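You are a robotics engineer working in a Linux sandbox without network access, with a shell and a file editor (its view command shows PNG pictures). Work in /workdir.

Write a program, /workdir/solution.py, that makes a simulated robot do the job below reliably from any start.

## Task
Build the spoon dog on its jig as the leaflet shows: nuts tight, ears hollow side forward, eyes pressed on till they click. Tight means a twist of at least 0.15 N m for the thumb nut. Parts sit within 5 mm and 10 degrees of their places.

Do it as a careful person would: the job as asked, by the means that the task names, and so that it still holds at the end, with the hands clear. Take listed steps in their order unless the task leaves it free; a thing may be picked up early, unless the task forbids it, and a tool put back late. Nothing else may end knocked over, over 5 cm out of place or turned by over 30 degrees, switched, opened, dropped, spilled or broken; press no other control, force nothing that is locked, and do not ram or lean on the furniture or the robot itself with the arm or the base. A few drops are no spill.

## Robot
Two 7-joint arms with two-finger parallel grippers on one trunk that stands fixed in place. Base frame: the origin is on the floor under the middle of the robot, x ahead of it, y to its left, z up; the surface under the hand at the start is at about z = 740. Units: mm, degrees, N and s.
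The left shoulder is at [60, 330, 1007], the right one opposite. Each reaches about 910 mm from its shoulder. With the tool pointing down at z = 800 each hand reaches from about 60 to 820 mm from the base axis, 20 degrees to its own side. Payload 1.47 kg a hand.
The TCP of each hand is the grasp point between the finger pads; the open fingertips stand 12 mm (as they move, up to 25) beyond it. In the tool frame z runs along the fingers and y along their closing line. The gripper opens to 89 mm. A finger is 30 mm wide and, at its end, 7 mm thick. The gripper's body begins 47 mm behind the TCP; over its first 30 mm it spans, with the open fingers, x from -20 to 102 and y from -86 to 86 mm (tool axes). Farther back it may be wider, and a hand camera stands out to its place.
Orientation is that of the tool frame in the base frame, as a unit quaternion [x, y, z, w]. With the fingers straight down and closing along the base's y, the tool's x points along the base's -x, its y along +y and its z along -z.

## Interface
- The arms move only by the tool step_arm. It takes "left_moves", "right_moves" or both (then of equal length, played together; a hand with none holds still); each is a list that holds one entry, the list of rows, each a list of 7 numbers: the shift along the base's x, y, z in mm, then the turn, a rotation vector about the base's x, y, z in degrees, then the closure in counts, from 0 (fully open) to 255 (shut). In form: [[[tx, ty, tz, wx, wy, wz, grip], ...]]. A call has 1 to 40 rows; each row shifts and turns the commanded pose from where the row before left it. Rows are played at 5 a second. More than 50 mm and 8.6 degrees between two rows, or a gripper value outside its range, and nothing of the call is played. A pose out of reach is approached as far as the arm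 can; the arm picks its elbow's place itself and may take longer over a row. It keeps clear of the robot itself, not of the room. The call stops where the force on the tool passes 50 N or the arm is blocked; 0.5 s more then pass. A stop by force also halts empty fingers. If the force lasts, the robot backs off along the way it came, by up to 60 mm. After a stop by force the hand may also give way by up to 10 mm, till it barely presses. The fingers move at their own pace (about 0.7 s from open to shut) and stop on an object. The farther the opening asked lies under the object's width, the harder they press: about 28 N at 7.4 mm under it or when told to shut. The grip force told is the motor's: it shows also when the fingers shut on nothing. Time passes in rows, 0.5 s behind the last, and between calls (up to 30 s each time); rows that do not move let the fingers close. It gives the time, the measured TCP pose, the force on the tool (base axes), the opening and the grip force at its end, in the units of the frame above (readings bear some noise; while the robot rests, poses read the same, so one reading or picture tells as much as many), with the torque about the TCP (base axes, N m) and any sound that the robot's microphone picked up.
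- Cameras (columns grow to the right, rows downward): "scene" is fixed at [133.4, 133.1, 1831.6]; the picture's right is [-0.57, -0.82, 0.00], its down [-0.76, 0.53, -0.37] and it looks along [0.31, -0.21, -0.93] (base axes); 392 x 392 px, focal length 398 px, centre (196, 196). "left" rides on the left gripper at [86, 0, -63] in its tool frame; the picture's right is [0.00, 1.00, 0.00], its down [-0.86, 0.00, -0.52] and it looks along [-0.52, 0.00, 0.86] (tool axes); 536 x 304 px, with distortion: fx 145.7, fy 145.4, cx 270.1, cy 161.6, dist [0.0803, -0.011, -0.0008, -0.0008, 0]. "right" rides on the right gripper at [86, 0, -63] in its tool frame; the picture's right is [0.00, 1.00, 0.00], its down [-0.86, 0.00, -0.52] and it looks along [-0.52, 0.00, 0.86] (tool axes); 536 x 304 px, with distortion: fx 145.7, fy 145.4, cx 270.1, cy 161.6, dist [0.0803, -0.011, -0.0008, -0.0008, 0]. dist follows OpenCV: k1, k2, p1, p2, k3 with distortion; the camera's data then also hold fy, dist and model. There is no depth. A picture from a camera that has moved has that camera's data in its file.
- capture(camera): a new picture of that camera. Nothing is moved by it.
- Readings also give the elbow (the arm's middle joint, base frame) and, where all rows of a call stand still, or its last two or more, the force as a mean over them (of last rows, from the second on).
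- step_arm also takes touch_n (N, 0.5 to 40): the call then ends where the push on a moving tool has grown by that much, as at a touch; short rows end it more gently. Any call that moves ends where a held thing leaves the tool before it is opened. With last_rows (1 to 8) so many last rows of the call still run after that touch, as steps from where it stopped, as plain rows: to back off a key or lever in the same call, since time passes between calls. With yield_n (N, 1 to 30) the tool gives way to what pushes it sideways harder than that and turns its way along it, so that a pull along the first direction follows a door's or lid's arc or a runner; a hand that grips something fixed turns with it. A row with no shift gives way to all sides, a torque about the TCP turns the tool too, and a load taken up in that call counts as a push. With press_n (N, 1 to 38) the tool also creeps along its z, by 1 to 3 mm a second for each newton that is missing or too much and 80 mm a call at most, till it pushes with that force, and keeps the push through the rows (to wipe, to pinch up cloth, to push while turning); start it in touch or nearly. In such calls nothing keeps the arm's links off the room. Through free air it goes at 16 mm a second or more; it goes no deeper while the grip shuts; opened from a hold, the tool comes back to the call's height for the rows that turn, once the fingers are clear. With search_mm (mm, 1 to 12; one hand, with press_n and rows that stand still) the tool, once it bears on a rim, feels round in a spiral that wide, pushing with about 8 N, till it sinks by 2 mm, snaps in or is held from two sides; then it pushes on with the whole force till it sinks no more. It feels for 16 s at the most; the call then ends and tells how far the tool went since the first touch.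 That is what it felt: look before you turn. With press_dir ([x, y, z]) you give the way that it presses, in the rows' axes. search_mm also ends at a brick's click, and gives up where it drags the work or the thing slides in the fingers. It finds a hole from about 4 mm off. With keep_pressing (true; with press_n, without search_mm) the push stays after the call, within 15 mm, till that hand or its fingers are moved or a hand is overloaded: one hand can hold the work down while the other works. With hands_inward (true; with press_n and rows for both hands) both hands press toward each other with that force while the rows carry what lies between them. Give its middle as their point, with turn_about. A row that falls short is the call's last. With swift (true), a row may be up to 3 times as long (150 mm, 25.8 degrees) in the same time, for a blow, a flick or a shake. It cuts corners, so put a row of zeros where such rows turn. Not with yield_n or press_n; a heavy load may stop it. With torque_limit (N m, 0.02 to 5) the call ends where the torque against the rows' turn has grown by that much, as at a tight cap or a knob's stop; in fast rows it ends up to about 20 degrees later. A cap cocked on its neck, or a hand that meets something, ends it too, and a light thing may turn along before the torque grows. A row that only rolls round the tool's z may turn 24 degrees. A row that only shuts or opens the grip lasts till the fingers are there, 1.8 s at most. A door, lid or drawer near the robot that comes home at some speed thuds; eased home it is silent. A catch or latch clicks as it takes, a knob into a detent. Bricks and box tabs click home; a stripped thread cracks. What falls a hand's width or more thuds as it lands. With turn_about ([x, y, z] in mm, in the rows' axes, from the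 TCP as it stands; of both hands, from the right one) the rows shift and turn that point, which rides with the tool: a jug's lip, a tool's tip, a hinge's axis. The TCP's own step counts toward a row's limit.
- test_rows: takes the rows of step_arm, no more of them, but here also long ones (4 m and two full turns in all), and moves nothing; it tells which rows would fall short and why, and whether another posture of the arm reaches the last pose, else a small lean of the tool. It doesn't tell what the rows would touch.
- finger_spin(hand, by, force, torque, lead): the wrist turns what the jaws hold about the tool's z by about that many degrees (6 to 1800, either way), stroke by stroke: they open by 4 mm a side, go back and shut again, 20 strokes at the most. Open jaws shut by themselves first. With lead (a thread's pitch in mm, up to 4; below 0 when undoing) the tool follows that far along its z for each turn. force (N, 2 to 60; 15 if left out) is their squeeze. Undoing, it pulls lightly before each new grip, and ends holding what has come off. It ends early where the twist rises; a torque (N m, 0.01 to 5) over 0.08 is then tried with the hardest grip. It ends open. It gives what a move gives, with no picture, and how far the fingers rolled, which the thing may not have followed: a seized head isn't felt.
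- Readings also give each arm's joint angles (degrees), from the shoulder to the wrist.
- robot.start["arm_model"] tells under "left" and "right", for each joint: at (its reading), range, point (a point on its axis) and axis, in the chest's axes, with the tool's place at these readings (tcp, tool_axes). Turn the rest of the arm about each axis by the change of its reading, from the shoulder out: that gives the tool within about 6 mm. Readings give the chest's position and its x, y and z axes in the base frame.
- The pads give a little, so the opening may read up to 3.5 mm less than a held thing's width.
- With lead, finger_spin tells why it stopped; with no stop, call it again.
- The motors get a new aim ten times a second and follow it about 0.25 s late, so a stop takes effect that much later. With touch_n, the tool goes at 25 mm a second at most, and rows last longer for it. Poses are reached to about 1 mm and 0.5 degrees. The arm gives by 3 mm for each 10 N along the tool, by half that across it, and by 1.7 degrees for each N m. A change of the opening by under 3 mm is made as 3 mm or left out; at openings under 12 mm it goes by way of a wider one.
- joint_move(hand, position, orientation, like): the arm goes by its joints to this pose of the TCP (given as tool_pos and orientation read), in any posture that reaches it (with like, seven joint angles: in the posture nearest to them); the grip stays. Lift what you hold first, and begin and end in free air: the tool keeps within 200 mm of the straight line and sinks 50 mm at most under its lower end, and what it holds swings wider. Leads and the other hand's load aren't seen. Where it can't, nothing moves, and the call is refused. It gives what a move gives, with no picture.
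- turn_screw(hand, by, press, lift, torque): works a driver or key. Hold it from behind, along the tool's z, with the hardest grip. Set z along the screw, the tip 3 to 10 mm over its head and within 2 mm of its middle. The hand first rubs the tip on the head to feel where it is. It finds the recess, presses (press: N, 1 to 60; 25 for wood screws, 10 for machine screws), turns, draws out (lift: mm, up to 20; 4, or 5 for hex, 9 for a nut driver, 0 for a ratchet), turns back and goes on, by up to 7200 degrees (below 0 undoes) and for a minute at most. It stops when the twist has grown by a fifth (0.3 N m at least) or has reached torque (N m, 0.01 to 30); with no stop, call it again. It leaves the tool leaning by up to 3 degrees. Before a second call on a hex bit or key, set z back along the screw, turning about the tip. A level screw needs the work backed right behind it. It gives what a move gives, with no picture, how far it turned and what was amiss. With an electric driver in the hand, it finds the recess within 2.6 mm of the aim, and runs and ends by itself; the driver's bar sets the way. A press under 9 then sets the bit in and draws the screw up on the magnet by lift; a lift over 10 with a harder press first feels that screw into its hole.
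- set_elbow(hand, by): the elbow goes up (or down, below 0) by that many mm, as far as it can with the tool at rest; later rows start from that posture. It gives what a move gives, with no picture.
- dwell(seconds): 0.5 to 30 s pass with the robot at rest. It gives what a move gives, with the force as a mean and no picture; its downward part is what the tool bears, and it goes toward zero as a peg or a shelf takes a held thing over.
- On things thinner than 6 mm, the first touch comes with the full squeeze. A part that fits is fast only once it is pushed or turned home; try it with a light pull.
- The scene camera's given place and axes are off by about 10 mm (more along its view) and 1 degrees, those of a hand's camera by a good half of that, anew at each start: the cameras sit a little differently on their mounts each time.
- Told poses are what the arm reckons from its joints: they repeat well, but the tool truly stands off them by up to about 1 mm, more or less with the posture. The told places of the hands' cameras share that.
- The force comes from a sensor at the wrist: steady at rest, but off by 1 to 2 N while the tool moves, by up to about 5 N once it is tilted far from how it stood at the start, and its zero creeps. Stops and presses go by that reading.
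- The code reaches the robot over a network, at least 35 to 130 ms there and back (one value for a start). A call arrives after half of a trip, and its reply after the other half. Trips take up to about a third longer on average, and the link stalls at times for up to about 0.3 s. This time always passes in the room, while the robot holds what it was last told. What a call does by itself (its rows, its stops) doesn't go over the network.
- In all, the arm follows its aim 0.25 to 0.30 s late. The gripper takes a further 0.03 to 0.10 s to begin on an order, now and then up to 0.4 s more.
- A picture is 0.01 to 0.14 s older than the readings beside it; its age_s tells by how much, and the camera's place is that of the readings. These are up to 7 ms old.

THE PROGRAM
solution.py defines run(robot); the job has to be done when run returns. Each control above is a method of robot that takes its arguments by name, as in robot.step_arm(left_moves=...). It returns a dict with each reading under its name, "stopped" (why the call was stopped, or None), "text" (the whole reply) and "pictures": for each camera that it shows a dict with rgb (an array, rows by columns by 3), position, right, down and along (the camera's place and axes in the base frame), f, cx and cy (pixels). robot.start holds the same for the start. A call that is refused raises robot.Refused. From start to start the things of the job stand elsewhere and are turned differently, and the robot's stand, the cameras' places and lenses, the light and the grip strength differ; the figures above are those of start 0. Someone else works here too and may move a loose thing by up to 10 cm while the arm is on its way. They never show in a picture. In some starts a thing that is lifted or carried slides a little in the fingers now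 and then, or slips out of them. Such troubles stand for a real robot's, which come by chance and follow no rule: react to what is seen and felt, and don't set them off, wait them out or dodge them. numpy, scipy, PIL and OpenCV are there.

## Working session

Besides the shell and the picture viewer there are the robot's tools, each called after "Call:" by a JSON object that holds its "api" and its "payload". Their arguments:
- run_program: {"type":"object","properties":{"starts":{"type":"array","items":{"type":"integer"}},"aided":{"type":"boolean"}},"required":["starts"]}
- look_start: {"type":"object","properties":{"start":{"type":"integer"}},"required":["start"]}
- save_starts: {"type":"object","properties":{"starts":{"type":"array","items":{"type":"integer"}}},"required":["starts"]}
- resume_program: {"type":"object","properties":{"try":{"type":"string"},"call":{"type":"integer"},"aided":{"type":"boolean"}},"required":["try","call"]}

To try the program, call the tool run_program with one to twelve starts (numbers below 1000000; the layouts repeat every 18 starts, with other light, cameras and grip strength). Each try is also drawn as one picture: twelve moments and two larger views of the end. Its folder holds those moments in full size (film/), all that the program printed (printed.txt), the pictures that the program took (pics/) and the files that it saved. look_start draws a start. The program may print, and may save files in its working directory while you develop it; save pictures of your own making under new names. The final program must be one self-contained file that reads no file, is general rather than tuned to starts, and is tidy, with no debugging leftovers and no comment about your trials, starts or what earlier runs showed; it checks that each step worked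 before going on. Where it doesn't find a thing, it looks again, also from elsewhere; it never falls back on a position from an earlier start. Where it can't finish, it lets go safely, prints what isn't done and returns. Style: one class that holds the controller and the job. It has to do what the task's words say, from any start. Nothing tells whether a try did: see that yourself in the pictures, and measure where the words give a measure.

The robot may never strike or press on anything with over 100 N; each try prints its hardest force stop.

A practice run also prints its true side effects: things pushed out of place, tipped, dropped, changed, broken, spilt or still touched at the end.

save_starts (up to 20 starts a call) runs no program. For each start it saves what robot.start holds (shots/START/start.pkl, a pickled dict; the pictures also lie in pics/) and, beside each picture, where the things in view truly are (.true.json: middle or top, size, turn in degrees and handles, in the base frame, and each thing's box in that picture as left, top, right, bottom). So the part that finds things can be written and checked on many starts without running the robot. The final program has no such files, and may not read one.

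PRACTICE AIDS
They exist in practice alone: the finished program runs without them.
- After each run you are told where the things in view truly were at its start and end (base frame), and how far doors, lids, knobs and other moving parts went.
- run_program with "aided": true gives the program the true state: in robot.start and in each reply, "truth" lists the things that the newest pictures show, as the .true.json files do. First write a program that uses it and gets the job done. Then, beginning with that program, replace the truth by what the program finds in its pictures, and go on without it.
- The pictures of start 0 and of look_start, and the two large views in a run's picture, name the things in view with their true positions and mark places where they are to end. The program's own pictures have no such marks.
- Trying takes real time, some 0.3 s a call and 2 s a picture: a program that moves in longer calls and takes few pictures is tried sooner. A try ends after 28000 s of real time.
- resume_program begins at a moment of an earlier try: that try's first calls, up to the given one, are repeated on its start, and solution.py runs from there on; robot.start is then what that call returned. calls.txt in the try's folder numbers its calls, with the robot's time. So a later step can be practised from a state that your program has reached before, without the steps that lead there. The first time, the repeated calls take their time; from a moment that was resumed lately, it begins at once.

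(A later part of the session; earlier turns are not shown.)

```bash
cd /workdir; cat src/d_models.py src/g_grasp.py
```

```text
# ---------------------------------------------------------------- the things

TABLE = 740.0
TABLE_TOP = ((-258.0, 335.0), (-488.0, 462.0))  # from the jig, in the base's axes
TALLEST_PART = 112.0
PLATE = ((-121.1, 147.2), (-64.5, 64.5))
FOOT_MARKS = [(x, y) for x in (-35.1, 75.0) for y in (-31.0, 31.0)]
SHOULDER, HIP, NECK = 0.0, 100.0, -54.0
POST_TOP = 87.4
STEEL, BRASS, BLACK = range(3)
SPINS = [turn(Z, degrees) for degrees in range(0, 360, 15)]


def resting_poses(points, likes, leaning):
    """The poses in which a shape may lie on the plane z = 0, upright first."""
    hull, weight = ConvexHull(points), points.mean(0)
    ups, heights = -hull.equations[:, :3], -(hull.equations[:, :3] @ weight + hull.equations[:, 3])
    chosen = [Z]
    for facet in np.argsort(heights):
        lowest = heights[facet] <= heights[angle(ups, ups[facet]) < 14].min()
        if lowest and angle(likes[:, :3, :3] @ ups[facet], np.array(chosen)[:, None]).min() > 14:
            chosen.append(ups[facet])
    turns = [pose(Rotation.align_vectors(Z, up)[0].as_matrix()) for up in chosen[:5]] + list(leaning)
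    return [shift(0, 0, -apply(T, points)[:, 2].min()) @ T for T in turns]


def make_kind(name, mesh, spacing=2.5, slab=None, grips=(), likes=(np.eye(4),), colour=STEEL, leaning=()):
    """What all things of one shape share. A slab is the extent of a level top that things may stand on;
    `likes` are the poses in which the shape looks the same."""
    points, likes = scatter(mesh, spacing), np.array(likes)
    middle = (points.min(0) + points.max(0)) / 2
    radius = np.sqrt(((points - middle) ** 2).sum(1).mean())
    return Record(name=name, mesh=mesh, points=points[points[:, 2] > 1] if slab else points, middle=middle,
                  radius=radius, slab=slab, grips=grips, likes=likes, colour=colour,
                  rests=resting_poses(points, likes, leaning) if grips else [])


def make_thing(kind, T):
    return Record(**vars(kind), kind=kind, pose=T.copy(), placed=False, score=0.5)


def middle_of(thing):
    return apply(thing.pose, thing.middle)


def grip(start, end, closing, width, cost=0.0):
    """A line midway between two faces that the pads can close on."""
    return Record(line=np.linspace(start, end, 9), closing=unit(closing), width=width, cost=cost)


def chamfered_ring(outer, inner, z, chamfer=0.7):
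    return lathe([(inner, z[0]), (outer, z[0]), (outer, z[1]), (inner + 2 * chamfer, z[1]), (inner, z[1] - chamfer)],
                 closed=True)


def chamfered_socket(outer, inner, z, x=0.0, y=0.0, chamfer=0.8):
    mouth = np.add(inner, 2 * chamfer)
    return block([(*inner, z[0]), (*outer, z[0]), (*outer, z[1]), (*mouth, z[1]), (*inner, z[1] - chamfer)], x, y, True)


def jig_kind():
    marks = [paint(circle(48) * [35.1, 19.6, 0] + [x, y, 0]) for x, y in FOOT_MARKS]
    posts = [tube(14.9, 9.0, (0, POST_TOP), x) for x in (SHOULDER, HIP)] + [lathe([(11.8, 0), (11.8, 118.0)], -97.0)]
    guides = [lathe([(9, 0), (9, 3), (3, 7)], x, y) for x in (-31, 79) for y in (-58, 58)]
    guides += [block([(12, 18, 0), (12, 18, 3), (8, 13, 7)], x) for x in (-31, 79)]
    tabs = [box(ends, (-11, 11), (-12, -8)) for ends in ((-139, -121.3), (147.4, 165))]
    return make_kind("jig", join(box(*PLATE, (-12, 0)), *marks, *posts, *guides, *tabs), 3.0, PLATE)


def leaflet_kind():
    side = np.array([[-2, 0, 0], [158, 0, 256], [200, 0, 0]])
    return make_kind("leaflet", loft([side - 211 * Y, side + 211 * Y]), 9.0)


def spoon_board_kind():
    top = ((-137.0, 137.0), (-140.0, 140.0))
    rests = [box((63, 75), (-6, 6), (0, 16)), box((1.5, 10.5), (-12, 12), (0, 16)), box((0, 44), (-101, -89), (0, 20)),
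             tube(15, 8, (0, 12), -1, 95), tube(15, 8, (0, 12), 99, 95), lathe([(10, 0), (10, 45)], -96, 95)]
    return make_kind("spoon board", join(box(*top, (-10, 0)), *rests), 3.0, top)


def fittings_board_kind():
    top = ((-130.0, 130.0), (-60.0, 60.0))
    rests = [socket((6, 9.5), (4, 7.5), (0, 11), x, 30) for x in (-100, -50, 0)]
    rests += [box((x - 2.5, x + 2.5), (19, 41), (0, 6)) for x in (60, 105)]
    return make_kind("fittings board", join(box(*top, (-10, 0)), *rests), 2.5, top)


def spine_kind():
    neck = [(-47.6, 0, 36.6, 6.5), (-40.8, 0, 31.1, 4.3), (-35.5, 0, 17.3, 4.1), (-32.1, 0, 12.3, 4.0),
            (-24.2, 0, 5.7, 3.9), (-17.3, 0, 3.1, 4.4), (-5.9, 0, 3.0, 5.6)]
    back = [(6, 0, 2.7, 6.5), (28, 0, 1.4, 7.6), (50, 0, 0.9, 8.8), (73, 0, 1.5, 10.8), (95, 0, 2.9, 12.7),
            (128.2, 0, 3.2, 10.1)]
    stud = [(6.4, -9.9), (7.9, -9.1), (7.9, 0), (18, 0), (18, 6), (5.8, 6), (5.8, 25.3), (5.6, 36), (3.6, 37)]
    mesh = join(moved(shift(-95.3, 0, 42) @ turn(X, 180), bowl(70.8, 41.0, 11.4)), strip(neck, 2.6), strip(back, 2.4),
                lathe(stud, SHOULDER), lathe(stud, HIP), lathe([(17, 36), (17, 42)], NECK),
                block([(6.1, 6.1, 42), (6.1, 6.1, 56.7)], NECK), lathe([(5.6, 56.7), (5.6, 66.2), (3.6, 67.2)], NECK),
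                chamfered_socket((6.5, 10.1), (3.7, 8.2), (5, 17.7), 122.0))
    grips = [grip((x - 12, 0, 1.2), (x + 12, 0, 1.2), way, width, abs(x - 50) / 40)
             for x, across in ((28, 7.6), (50, 8.8), (72, 10.8)) for way, width in ((Y, across), (Z, 2.8))]
    grips += [grip((x, 0, 8), (x, 0, 24), way, 5.8, cost) for x, cost in ((SHOULDER, 2.0), (HIP, 4.0)) for way in (X, Y)]
    grips += [grip((NECK, 0, 44), (NECK, 0, 56), way, 6.1, 2.5) for way in (X, Y)]
    grips += [grip((-96, 0, 41.5), (-82, 0, 41.5), Y, 41.0, 4.0)]
    return make_kind("spine", mesh, grips=grips, leaning=[turn(X, roll) for roll in (-95, -55, -30, 30, 55, 95)])


def leg_kind(hind, left):
    top = 110.0 if left else 102.0
    if hind:
        stem = [(10, 30.8, 1.8, 5.3), (23.3, 28.3, 22.8, 4.4), (7.6, 25.2, 50.5, 6.8), (-9.9, 22.5, 73.9, 11.4),
                (-0.9, 20.5, 93.3, 13.5), (0.1, 19.6, top - 0.4, 11.3)]
    else:
        stem = [(-1.9, 30.6, 2.4, 6.0), (5.7, 29.6, 11.2, 3.7), (2.7, 25.4, 48.5, 6.3), (0, 20.7, 90.5, 13.4),
                (0.1, 19.7, top - 0.4, 10.9)]
    foot = -24.6 if hind else -35.0
    mesh = join(moved(shift(foot, 31, 0), bowl(69.6, 40.0, 10.0)), strip(stem, 2.0),
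                chamfered_ring(15.7, 6.9, (top - 8, top)), box((-2, 2), (7.5, 14.8), (top - 6.7, top - 1.1)))
    side = np.array([1, -1 if left else 1, 1])
    grips = [grip((0, 0, top - 7.5), (0, 0, top - 0.5), turn(Z, degrees)[:3, 0], 15.7, abs(degrees) / 40)
             for degrees in (-20, 0, 20)]
    lower, upper = (np.array(stem[at][:3]) * side for at in ((1, 3) if hind else (2, 3)))
    for share in (0.35, 0.7):
        ends = [lower + (upper - lower) * (share + off) for off in (-0.15, 0.15)]
        grips.append(grip(*ends, np.cross(upper - lower, Y), 2.4, 2.5))
    grips.append(grip(side * (foot, 31, 1), side * (foot + 12, 31, 1), Y, 40.0, 4.0))
    name = f"{'left' if left else 'right'} {'hind' if hind else 'front'} leg"
    return make_kind(name, moved(np.diag([*side, 1.0]), mesh), grips=grips)


def spacer_kind():
    mesh = lathe([(7.8, 0), (18.2, 0), (18.2, 6), (7.8, 6), (7, 5.5), (7, 0.5)], closed=True)
    likes = SPINS + [spin @ shift(0, 0, 6) @ turn(X, 180) for spin in SPINS]
    return make_kind("spacer", mesh, 1.5, grips=[grip((0, 0, 0.5), (0, 0, 5.5), X, 18.0)], likes=likes)


def nut_kind():
    mesh = lathe([(7, 0), (13.9, 0), (13.9, 9), (23.2, 9), (23.2, 17), (21.1, 18), (7, 18)], closed=True)
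    grips = [grip((0, 0, 9.5), (0, 0, 17), X, 23.0), grip((0, 0, 0.5), (0, 0, 8.5), X, 14.0, 0.5)]
    return make_kind("nut", mesh, 1.8, grips=grips, likes=SPINS, colour=BRASS)


def tail_kind():
    stations = [(0, 0, 0, 6.0), (0.2, 0, 16, 6.0), (1.7, 0, 25.3, 4.2), (9.3, 0, 36.1, 5.3), (14.9, 0, 44.2, 7.1),
                (20.6, 0, 54.5, 11.4), (23.7, 0, 63.2, 13.6), (24.7, 0, 73.5, 13.7), (23.7, 0, 83.6, 6.1)]
    grips = [grip((24.2, 0, 65), (24.2, 0, 81), X, 2.6), grip((23.7, 0, 63), (24.7, 0, 74), Y, 13.7, 1.0),
             grip((0, 0, 4), (0, 0, 18), X, 2.2, 2.0), grip((7, 0, 33), (17, 0, 48), (0.82, 0, -0.57), 2.4, 2.0)]
    return make_kind("tail", strip(stations, 2.0), 1.8, grips=grips)


def tongue_kind():
    mesh = join(moved(shift(-96.7, 0, 3.7) @ turn(X, 180), bowl(35.6, 21.9, 5.0)),
                chamfered_socket((12.7, 12.7), (6.8, 6.8), (0, 6.8)),
                strip([(-81, 0, 2.5, 4.8), (-45, 0, 1.9, 4.8), (-6, 0, 1.2, 5.4)], 1.8))
    grips = [grip((-5.5, 0, 2), (5.5, 0, 5), Y, 12.7)]
    grips += [grip((x - 10, 0, 1.8), (x + 10, 0, 1.8), way, width, cost)
              for x, cost in ((-25, 1.5), (-60, 3.0)) for way, width in ((Y, 5.0), (Z, 2.0))]
    return make_kind("tongue", mesh, 1.8, grips=grips)


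EYE_PINS = [(-47.5, side * 8.4, 7.7) for side in (-1, 1)]
EAR_SOCKETS = [(-25.8, side * 15.3, 16.2) for side in (-1, 1)]


def skull_kind():
    pins = [lathe([(7.9, 2), (7.9, z), (3.9, z), (3.9, 11.5), (2.5, 12.2)], x, y) for x, y, z in EYE_PINS]
    sockets = [chamfered_socket((6.2, 10.1), (3.8, 8.0), (-3.4, z), x, y, 0.9) for x, y, z in EAR_SOCKETS]
    mesh = join(moved(shift(-43.5, 0, -4.7), bowl(71.3, 42.6, 11.8)), *pins, *sockets,
                chamfered_socket((12.7, 12.7), (6.9, 6.9), (0, 8.1)), box((-17.5, -6.3), (-3.2, 3.2), (2.0, 4.4)),
                lathe([(5, -3), (9.6, -0.7), (9.6, 2.9), (3.9, 5.5)], -76.2))
    grips = [grip((-4, 0, 1.5), (5.5, 0, 6.5), Y, 12.7), grip((-52, 0, -4), (-36, 0, -4), Y, 42.6, 2.5)]
    return make_kind("skull", mesh, 2.0, grips=grips)


def eye_kind():
    dome = [(11.6 * np.cos(rise), 7.2 + 5.9 * np.sin(rise)) for rise in np.radians([0, 20, 40, 60, 80])]
    return make_kind("eye", lathe([(11.5, 0), *dome]), 1.3, grips=[grip((0, 0, 1), (0, 0, 7.5), X, 11.6)], likes=SPINS,
                     colour=BLACK)


def ear_kind():
    mesh = join(moved(shift(-1.6, 0, 36.1) @ turn(Y, 90), bowl(41.8, 25.8, 7.2, wall=0.8)),
                box((-1.1, 1.1), (-3.1, 3.1), (0, 17.1)))
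    grips = [grip((1.9, 0, 33), (1.9, 0, 43), X, 7.0), grip((-1.2, 0, 29), (-1.2, 0, 37), Y, 26.0, 2.0),
             grip((0, 0, 2), (0, 0, 13), X, 2.2, 3.0)]
    return make_kind("ear", mesh, 1.6, grips=grips)


JIG, LEAFLET, SPOON_BOARD, FITTINGS_BOARD = jig_kind(), leaflet_kind(), spoon_board_kind(), fittings_board_kind()
SPINE, SPACER, NUT, TAIL, TONGUE = spine_kind(), spacer_kind(), nut_kind(), tail_kind(), tongue_kind()
SKULL, EYE, EAR = skull_kind(), eye_kind(), ear_kind()
LEGS = {(hind, left): leg_kind(hind, left) for left in (False, True) for hind in (False, True)}
STEADY = (NUT, EYE, SPACER, *LEGS.values())  # the parts that stand upright on a broad base

# Where the boards' rests hold their parts.
RESTS = [(SPOON_BOARD, TONGUE, shift(70, 0, 16) @ turn(Y, -0.5)), (SPOON_BOARD, SKULL, shift(65.5, -95, 23)),
         (FITTINGS_BOARD, TAIL, shift(-0.7, 30, 2.5) @ turn(Y, 6))]
RESTS += [(FITTINGS_BOARD, EAR, shift(x - 0.4, 30, 2.3) @ turn(Y, 5.7)) for x in (-100, -50)]
RESTS += [(FITTINGS_BOARD, SPACER, shift(x, 30, 6.3)) for x in (60, 105)]


# ---------------------------------------------------------------- grasps and the leaflet's steps

def opening(width):
    """The gap with which the fingers come to a thing and leave it."""
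    return round(max(width + 8, 14))


def thinned(points, spacing):
    cells = np.int64(np.floor(points / spacing)) @ [1 << 40, 1 << 20, 1]
    return points[np.unique(cells, return_index=True)[1]]


def around(points, place):
    """The points near a place, the sparser the farther off they are."""
    far = norm(points - place)
    return np.concatenate([points[far < 45], thinned(points[(far >= 45) & (far < 90)], 5.0),
                           thinned(points[(far >= 90) & (far < 420)], 11.0)])


def grasps_at(site, flips):
    """Tool poses that put the pads on a grip site, and how poor a hold each gives."""
    centre, tools, costs = site.line.mean(0), [], []
    level = X if abs(site.closing[2]) > 0.99 else unit(np.cross(site.closing, Z))
    for closing, degrees in itertools.product((site.closing, -site.closing)[:flips], range(0, 360, 15)):
        way = turn(closing, degrees)[:3, :3] @ level
        axes = np.column_stack([np.cross(closing, way), closing, way])
        x, _, z = ((site.line - centre) @ axes).T
        tips = np.unique(np.round(z.max() * np.array([0.3, 0.7, 1, 1, 1, 1]) + [0, 0, 0.5, 3, 6, 12]))
        for tip, side in itertools.product(tips, (0, -7, 7, -11.5, 11.5, -17, 17)):
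            inset = np.minimum(15 - np.abs(x - side), tip - z)
            if (inset > 0.3).mean() > 0.45:
                tools.append(pose(axes, centre) @ shift(side, 0, tip - finger_tip(site.width)))
                costs.append(site.cost + 3 * (inset <= 0.3).mean() + (side / 16) ** 2 + tip / 30
                             + (max(0, 5 - inset[inset > 0.3].mean()) / 2.5) ** 2)
    return np.array(tools), np.array(costs)


@functools.lru_cache(maxsize=None)
def grasps_of(kind):
    """All grasps of a kind, in its own axes, in which nothing but the pads touches it."""
    parts = []
    for site in kind.grips:
        tools, cost = grasps_at(site, 1 if len(kind.likes) > 1 else 2)
        points = around(kind.points, site.line.mean(0))
        clear = hand_clearance(tools, site.width + 4, points, 2.0)
        tools, cost = tools[clear > 0.9], (cost + 1.5 * (2 - clear))[clear > 0.9]
        free = np.min([hand_clearance(tools @ shift(0, 0, -back), opening(site.width), points, 2.0)
                       for back in (0, 12, 26)], 0) > 1.5
        parts.append((tools[free], cost[free], np.full(free.sum(), site.width),
                      np.tile(site.line.mean(0), (free.sum(), 1))))
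    return Record(**dict(zip(("tool", "cost", "width", "centre"), map(np.concatenate, zip(*parts)))))


def along_axis(grasps):
    """Which grasps hold a nut by its knurl so that the wrist's roll turns it."""
    return (grasps.tool[:, 2, 2] < -0.997) & (norm(grasps.centre[:, :2] - apply(grasps.tool, 22 * Z[None])[:, 0, :2]) < 3) \
        & (grasps.width > 20)


def make_step(name, kind, support, seat, entry, finish="rest"):
    """A part's seat on its support, and how far it goes from where the two first overlap."""
    return Record(name=name, kind=kind, support=support, seat=shift(seat), entry=entry, finish=finish, thing=None)


def leaflet_steps():
    studs = (("shoulder", SHOULDER), ("hip", HIP))
    steps = [make_step("spine", SPINE, JIG, (0, 0, POST_TOP), 10.0)]
    steps += [make_step(kind.name, kind, SPINE, (HIP if hind else SHOULDER, 0, -POST_TOP), 22.5 if left else 30.5)
              for (hind, left), kind in LEGS.items()]
    steps += [make_step(f"{name} spacer", SPACER, SPINE, (x, 0, 22.4), 14.6) for name, x in studs]
    steps += [make_step(f"{name} nut", NUT, SPINE, (x, 0, 28.4), 8.6, "screw") for name, x in studs]
    steps += [make_step("tail", TAIL, SPINE, (122, 0, 5.7), 12.0),
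              make_step("tongue", TONGUE, SPINE, (NECK, 0, 42), 25.2),
              make_step("skull", SKULL, SPINE, (NECK, 0, 48.8), 18.4),
              make_step("neck nut", NUT, SPINE, (NECK, 0, 56.9), 10.3, "screw")]
    steps += [make_step(f"{side} eye", EYE, SKULL, pin, 4.5, "click") for side, pin in zip(HANDS, EYE_PINS)]
    steps += [make_step(f"{side} ear", EAR, SKULL, (x, y, z - 12), 12.0) for side, (x, y, z) in zip(HANDS, EAR_SOCKETS)]
    return steps
```

```bash
cd /workdir; cat src/h_robot.py
```

```text
# ---------------------------------------------------------------- the controller and the job

class Trouble(Exception):
    """A step didn't go as planned."""


class Lost(Trouble):
    """A thing isn't where it was thought to be."""

    def __init__(self, thing, message):
        super().__init__(message)
        self.thing = thing


def facing(place, yaw=0.0, lean=0.0):
    """A tool pose with the fingers down, leaning that far away from the camera's side."""
    return shift(place) @ turn(Z, yaw) @ turn(Y, 180 - lean)


def other(hand):
    return HANDS[hand == "left"]


class SpoonDog:
    def __init__(self, robot):
        self.robot = robot
        self.readings = dict(robot.start)
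        self.arms = {hand: make_arm(robot.start["arm_model"][hand], robot.start["chest position"]) for hand in HANDS}
        self.mounts = {hand: MOUNT.copy() for hand in HANDS}
        self.grip = {hand: 0.0 for hand in HANDS}
        self.held = {hand: None for hand in HANDS}
        self.things = []
        self.steps = leaflet_steps()
        self.jig = None
        self.unexplored = TALLEST_PART

    # ------------------------------------------------------------ readings and single calls

    def tool(self, hand):
        rotation = Rotation.from_quat(self.readings[hand + "_orientation"]).as_matrix()
        return pose(rotation, self.readings[hand + "_tool_pos"])

    def joints(self, hand):
        return np.array(self.readings[hand + "_joint angles"], float)

    def gap(self, hand):
        return float(self.readings[hand + "_finger_gap"])

    def call(self, control, **arguments):
        try:
            reply = getattr(self.robot, control)(**arguments)
        except self.robot.Refused as refusal:
            raise Trouble(f"{control} was refused: {refusal}") from refusal
        if "left_tool_pos" in reply or "right_tool_pos" in reply:
            self.readings.update(reply)
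            for hand, thing in self.held.items():
                if thing:
                    thing.pose = self.tool(hand) @ thing.in_hand
        return reply

    def play(self, hand, rows, **options):
        """Plays rows with one hand and tells why they were stopped, if they were."""
        for first in range(0, len(rows), 40):
            stopped = self.call("step_arm", **{hand + "_moves": [rows[first:first + 40]]}, **options)["stopped"]
            if stopped:
                return stopped
        return None

    def still(self, hand, count=1):
        return [[0.0] * 6 + [self.grip[hand]]] * count

    def line(self, hand, *tools, stride=25.0, rest=1):
        """Moves the tool straight through the poses."""
        rows = rows_along([self.tool(hand), *tools], self.grip[hand], stride) + self.still(hand, rest)
        stopped = self.play(hand, rows)
        miss = inv(tools[-1]) @ self.tool(hand)
        if stopped or norm(miss[:3, 3]) > 6 or turned(miss) > 3:
            raise Trouble(f"the {hand} hand didn't get where it was sent: {stopped or 'it fell short'}")

    def set_gap(self, hand, gap):
        if self.grip[hand] != counts(gap):
            self.grip[hand] = counts(gap)
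            self.play(hand, self.still(hand))

    def picture(self, hand):
        shot = self.call("capture", camera=hand)["pictures"][hand]
        picture = make_picture(shot, hand, round(self.gap(hand), 1), self.mounts)
        if self.held[hand]:
            picture.load = apply(self.held[hand].in_hand, self.held[hand].mesh.faces)
        return picture

    def feel(self, hand, target, force, stride=2.0, **options):
        """Moves the tool slowly to a pose and tells whether it met something on the way."""
        rows = rows_along([self.tool(hand), target], self.grip[hand], stride) + self.still(hand)
        return bool(self.play(hand, rows, touch_n=force, **options))

    # ------------------------------------------------------------ keeping clear

    def above_floor(self, tools, points):
        """For each tool pose, how far points that ride with the tool stay from the floor and the wall."""
        heights = tools[:, 2, :3] @ points.T + tools[:, 2, 3:]
        least = heights.min(1) - TABLE - self.unexplored
        if self.jig:
            wall = self.jig.pose[0, 3] + TABLE_TOP[0][1]
            least = np.minimum(least, wall - (tools[:, 0, :3] @ points.T + tools[:, 0, 3:]).max(1))
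        rows, columns = np.nonzero((heights < TABLE + 40) & (least > 0)[:, None])
        low = (tools[rows, :3, :3] @ points[columns, :, None])[..., 0] + tools[rows, :3, 3]
        np.minimum.at(least, rows, low[:, 2] - floor_under(low, self.things))
        return least

    def obstacles(self, hand, skip=None, with_other=True):
        """Points on all that a hand has to keep clear of."""
        points = [apply(thing.pose, thing.points) for thing in self.things if thing not in (skip, self.held[hand])]
        if with_other:
            points.append(apply(self.tool(other(hand)), hand_points(round(self.gap(other(hand))))))
        return np.concatenate(points + [TRUNK])

    def room(self, tools, gap, points):
        """For each tool pose, how far the hand stays from the floor and from the points."""
        clear = self.above_floor(tools, hand_points(round(gap)))
        free = clear > 0
        clear[free] = np.minimum(clear[free], hand_clearance(tools[free], gap, points))
        return clear

    def load_room(self, hand, tools, points):
        """For each tool pose, how far what the hand holds stays from the floor and from the points."""
        if not self.held[hand]:
            return np.full(len(tools), np.inf)
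        load = apply(self.held[hand].in_hand, thinned(self.held[hand].points, 4.0))
        nearest = cKDTree(points).query(apply(tools, load), distance_upper_bound=30)[0].min(1)
        return np.minimum(nearest, self.above_floor(tools, load))

    def tool_room(self, hand, tools):
        """For each tool pose, how far the hand as it is, and what it holds, stay from all else."""
        points = self.obstacles(hand)
        near = cKDTree(tools[:, :3, 3]).query(points, distance_upper_bound=300)[0]
        points = np.concatenate([points[near < 60], thinned(points[(near >= 60) & (near < 300)], 6.0), TRUNK[:1]])
        return np.minimum(self.room(tools, self.gap(hand), points), self.load_room(hand, tools, points))

    def arm_room(self, hand, joints, points):
        """For each posture, how far the arm's links stay from the table and the points."""
        middles, radii = link_balls(self.arms[hand], joints)
        distance = np.minimum(cKDTree(points).query(middles, distance_upper_bound=130)[0], middles[..., 2] - TABLE)
        return (distance - radii).min(1)

    def between_arms(self, hand, joints, their_joints):
        """For postures of both arms, how far the links of one stay from the links of the other."""
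        middles, radii = link_balls(self.arms[hand], joints)
        theirs = link_balls(self.arms[other(hand)], their_joints)[0]
        return (norm(middles[:, :, None] - theirs[:, None]) - radii - radii[:, None]).min((1, 2))

    def path_room(self, hand, joints):
        """How far the arm, the hand and what it holds stay from all else along a path of postures."""
        tools, theirs = forward(self.arms[hand], joints)[0], self.joints(other(hand))[None]
        links = np.minimum(self.arm_room(hand, joints, thinned(self.obstacles(hand), 10.0)),
                           self.between_arms(hand, joints, theirs))
        middles, radii = link_balls(self.arms[other(hand)], theirs)
        to_hand = hand_distance(apply(inv(tools), middles[0]).reshape(-1, 3), self.gap(hand)).reshape(len(tools), -1)
        return np.minimum(self.tool_room(hand, tools), np.minimum(links, (to_hand - radii).min(1)) + 12)

    def posture_cost(self, hand, tools, points):
        """How awkward each tool pose is for the arm; infinite out of reach or with a link at the points."""
        if not len(tools):
            return np.zeros(0), np.zeros((0, 7))
        joints, awkward = inverse(self.arms[hand], tools)
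        return np.where(self.arm_room(hand, joints, points) > 0, awkward, np.inf), joints

    # ------------------------------------------------------------ longer moves

    def lifted(self, hand, joints, height):
        """A posture with the tool about that much higher, drawn in toward the shoulder."""
        if not height:
            return joints
        arm = self.arms[hand]
        tool = forward(arm, joints[None])[0]
        inward = (arm.point[0] - tool[0, :3, 3]) * [1, 1, 0]
        tool[0, :3, 3] += height * (Z + unit(inward) * np.clip((norm(inward) - 450) / 300, 0, 0.7))
        result = inverse(arm, tool, joints, 10)[0][0]
        result[6] = joints[6]
        return result

    def route(self, hand, goal):
        """A clear path of postures to the goal; over anything that may stand on the table if it leads far."""
        arm, start, best = self.arms[hand], self.joints(hand), (-np.inf, None)
        ends = forward(arm, np.array([start, goal]))[0]
        lowest = [apply(T, self.riding_points(hand))[:, 2].min() for T in ends]
        rises = [(0, 0), (0, 50), (50, 50), (50, 120), (120, 50), (120, 120), (200, 200), (280, 280)]
        if norm((ends[0] - ends[1])[:2, 3]) > 130:
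            rises.insert(0, np.maximum(0, TABLE + TALLEST_PART + 20 - np.array(lowest)))
        for back, (first, last) in itertools.product((0, 70), rises):
            out, before = (inverse(arm, (T @ shift(0, 0, -back))[None], joints, 8)[0][0] if back else joints
                           for T, joints in zip(ends, (start, goal)))
            stops = [start, out, self.lifted(hand, out, first), self.lifted(hand, before, last), before, goal]
            steps = [int((np.abs(b - a) * [3, 3, 2, 2, 1.3, 1.3, 0.8]).max() / 3) + 1 for a, b in zip(stops, stops[1:])]
            path = np.vstack([np.linspace(a, b, count + 1) for a, b, count in zip(stops, stops[1:], steps)])
            clear = self.path_room(hand, path)
            along = np.concatenate([[0], np.cumsum(norm(np.diff(forward(arm, path)[0][:, :3, 3], axis=0)))])
            wanted = np.minimum(20, np.minimum(clear[0] + 0.15 * along, clear[-1] + 0.15 * (along[-1] - along)))
            spare = (clear - wanted).min()
            if spare > -1.5:
                return path
            if spare > best[0] and clear.min() > min(4, clear[0] - 1, clear[-1] - 1):
                best = (spare, path)
        if best[1] is None:
            raise Trouble(f"no clear way for the {hand} hand")
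        return best[1]

    def riding_points(self, hand):
        """Points on a hand and on what it holds, in the tool's axes."""
        points, thing = hand_points(round(self.gap(hand))), self.held[hand]
        return np.concatenate([points, apply(thing.in_hand, thing.points)]) if thing else points

    def travel(self, hand, target, rest=1):
        """Takes the tool to a pose by a clear way."""
        arm = self.arms[hand]
        goal, awkward = inverse(arm, target[None])
        if not np.isfinite(awkward[0]):
            raise Trouble(f"out of the {hand} hand's reach")
        tools = forward(arm, self.route(hand, goal[0]))[0]
        off_start, off_end = self.tool(hand)[:3, 3] - tools[0, :3, 3], target[:3, 3] - tools[-1, :3, 3]
        tools[:, :3, 3] += np.linspace(off_start, off_end, len(tools))
        self.line(hand, *tools[1:-1], target, stride=30.0 if self.held[hand] else 42.0, rest=rest)

    def park(self, hand):
        """Takes a hand out of the other's way."""
        if np.abs(self.joints(hand) - REST_POSTURE)[:6].max() > 25:
            joints = np.append(REST_POSTURE[:6], self.joints(hand)[6].clip(-120, 120))
            self.travel(hand, forward(self.arms[hand], joints[None])[0][0], 0)

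    # ------------------------------------------------------------ looking about

    def look_at(self, hand, target, wish, distance, yaw=None, margin=20.0):
        """A picture of a point, from about that far and as nearly from the wished direction as can be."""
        tools = [facing((0, 0, 0), around, lean) @ turn(Z, roll) for around in range(0, 360, 20)
                 for lean, roll in ((0, 0), (-20, 0), (20, 0), (-40, 0), (40, 0), (-60, 0), (25, 90), (25, -90))]
        sights = [(turn(X, tilt)[:3, 2] * distance * farther, tilt, farther)
                  for tilt in (0, 14, 28) for farther in (1.0, 1.25, 1.6, 2.2)]
        tools = np.array([T @ shift(-apply(MOUNT, sight)) for T in tools for sight, _, _ in sights])
        tools[:, :3, 3] += target
        cost = np.tile([(tilt / 30) ** 2 + 4 * (farther - 1) for _, tilt, farther in sights], len(tools) // len(sights))
        cost += (angle((tools @ MOUNT)[:, :3, 3] - target, wish) / 15) ** 2
        if yaw is not None:
            cost += (angle(tools[:, :3, 0] * [1, 1, 0], facing((0, 0, 0), yaw)[:3, 0]) / 40) ** 2
        points = thinned(self.obstacles(hand, with_other=False), 8.0)
        for group in np.array_split(np.argsort(cost), 12):
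            group = group[self.tool_room(hand, tools[group]) >= margin]
            awkward, joints = self.posture_cost(hand, tools[group], points)
            total = cost[group] + awkward + (np.abs(joints - self.joints(hand)) * [1, 1, 1, 1, 1, 1, 0.6]).max(1) / 60
            if np.isfinite(total).any():
                self.travel(hand, tools[group[total.argmin()]], 2)
                return self.picture(hand)
        raise Trouble(f"the {hand} hand can't look at {np.round(target)}")

    def find_the_jig(self):
        """Finds the jig and the leaflet from high above, and the cameras' rough places on the hands."""
        pictures = []
        for spots in ([(370, 40, -10), (440, 170, 10), (380, 320, 35)], [(520, 150, 60), (300, 100, 0)]):
            for hand, side in zip(HANDS, (1, -1)):
                self.park(other(hand))
                for x, y, yaw in spots:
                    self.travel(hand, facing((x, side * y + 50, 1070), side * yaw))
                    pictures.append(self.picture(hand))
                self.mounts[hand] = mount_by_fingers([picture for picture in pictures if picture.hand == hand])
            found = find_jig(pictures)
            if found is not None:
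                self.jig = make_thing(JIG, found)
                self.things += [self.jig, make_thing(LEAFLET, find_leaflet(pictures, self.jig))]
                return pictures
        raise Trouble("the jig isn't to be seen")

    def calibrate_cameras(self, pictures):
        """Looks at the jig from several sides with each hand and fits the cameras' poses."""
        for hand, side in zip(HANDS[::-1], (-1, 1)):
            self.park(other(hand))
            for wish, yaw, gap in (((-0.5, 0.6, 1), 50, OPEN), ((-0.7, -0.5, 1), 110, 50), ((0.1, -0.1, 1), 190, 20),
                                   ((0, 0.5, 1), 270, OPEN)):
                self.set_gap(hand, gap)
                pictures.append(self.look_at(hand, middle_of(self.jig) - 40 * Z, np.multiply(wish, [1, side, 1]), 235,
                                             side * yaw, 25.0))
        poses = []
        for hand in HANDS:
            own = [picture for picture in pictures if picture.hand == hand]
            jig = make_thing(JIG, self.jig.pose)
            fit(own[-4:], jig, np.array([6, 6, 4, 0.3, 0.3, 1.5]))
            score = calibrate(own, jig, np.array([4, 4, 1.5, 0.1, 0.1, 1]))
            self.note("calibration", hand, score, untwist(inv(MOUNT) @ self.mounts[hand]) * [1, 1, 1, 57.3, 57.3, 57.3], jig.pose[:3, 3], heading(jig.pose))
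            if score < 0.3:
                raise Trouble(f"the {hand} camera's pictures don't fit the jig")
            poses.append(jig.pose)
        self.jig.pose = poses[0] @ twist(untwist(inv(poses[0]) @ poses[1]) / 2)

    def survey(self, spots, distance=260, wish=Z - 0.15 * X):
        """Pictures of the table from above each of the spots."""
        pictures = []
        for hand in sorted(HANDS, key=lambda hand: -np.abs(self.joints(hand) - REST_POSTURE)[:6].max()):
            shoulders = np.array([self.arms[each].point[0] for each in (hand, other(hand))])
            for spot in spots:
                if norm(shoulders - spot).argmin() == 0:
                    self.park(other(hand))
                    try:
                        pictures.append(self.look_at(hand, spot, wish, distance))
                    except Trouble as trouble:
                        self.note("survey", trouble)
        return pictures

    def table_spots(self):
        offsets = [(-150, 380), (30, 380), (200, 360), (0, 190), (-160, 190), (-160, 0), (-160, -190), (0, -190),
                   (190, -270), (190, -400), (20, -380), (-150, -380)]
        return [self.jig.pose[:3, 3] + (x, y - 13, -12) for x, y in offsets]

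    def find(self, kind):
        return next((thing for thing in self.things if thing.kind is kind), None)

    def missing(self):
        """The kinds of the parts that the job needs and whose places aren't known."""
        kinds = [step.kind for step in self.steps]
        for thing in self.things:
            if thing.kind in kinds:
                kinds.remove(thing.kind)
        return kinds

    def forget_absent(self, pictures):
        """Drops the loose things that the pictures should show and don't."""
        for thing in list(self.things):
            close = [picture for picture in nearest_pictures(pictures, thing, 4)
                     if norm(camera(picture)[:3, 3] - middle_of(thing)) < 400]
            if thing.kind not in (JIG, LEAFLET) and not thing.placed and thing not in self.held.values() and len(close) > 1:
                others = [each for each in self.things if each is not thing]
                seen = make_thing(thing.kind, thing.pose)
                score = fit(close, seen, np.array([1.5, 1.5, 0.5, 0.2, 0.2, 1.0]), others)
                if score < 0.6 * thing.score and seen.marks > 12:
                    self.note("absent", thing.name, score, thing.score)
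                    self.things.remove(thing)

    def take_stock(self, pictures, least):
        """Finds in the pictures the boards and parts whose places aren't known. Returns the doubtful finds."""
        self.forget_absent(pictures)
        for kind in (SPOON_BOARD, FITTINGS_BOARD):
            if not self.find(kind):
                boards = [thing for thing in self.things if thing.slab]
                self.things += filter(None, [find_board(pictures, kind, self.jig, boards)])
        for board, kind, rest in RESTS:
            if kind in self.missing() and self.find(board):
                thing = make_thing(kind, self.find(board).pose @ rest)
                if all(norm(middle_of(thing) - middle_of(each)) > 15 for each in self.things if each.kind is kind):
                    thing.score = fit(nearest_pictures(pictures, thing, 4), thing, np.array([1, 1, 0.5, 1, 1, 1]), self.things)
                    self.things += [thing] * (thing.score > 0.33)
        (x0, x1), (y0, y1) = TABLE_TOP
        doubtful = []
        for black, height in ((False, TALLEST_PART + 4), (True, 35)):
            kinds = [kind for kind in self.missing() if (kind.colour == BLACK) == black]
            if kinds:
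                corner = self.jig.pose[:3, 3] * [1, 1, 0] + TABLE * Z
                found, others = find_parts(pictures, self.jig, self.things, kinds, corner + (x0 - 8, y0 - 8, -2),
                                           corner + (x1, y1 + 8, height), least)
                self.things += found
                doubtful += others
                self.note("found", [(thing.name, round(thing.score, 2), middle_of(thing).round()) for thing in found])
        return [thing for thing in doubtful if thing.kind in self.missing()]

    def search(self, pictures=(), near=None):
        """Looks for what is missing: about a place if one is given, then all over the table, then closer."""
        pictures, doubtful = list(pictures), []
        for stage in range(near is None, 4):
            if stage == 0:
                pictures += self.survey([near * [1, 1, 0] + (x, y, TABLE) for x, y in ((-70, -70), (60, -60), (60, 60), (-70, 70))], 230)
            elif stage == 1:
                self.unexplored = TALLEST_PART
                pictures += self.survey(self.table_spots())
            else:
                for wish in ((-0.7, 0.5, 1), (-0.2, -0.8, 1), (0.3, 0.3, 1)):
                    pictures += self.survey([middle_of(thing) for thing in doubtful[:3]], 130, wish)
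            doubtful = self.take_stock(pictures, 0.4 if stage < 3 else 0.27)
            self.unexplored = 0.0
            if not self.missing():
                return

    def note(self, *words):
        pass
```

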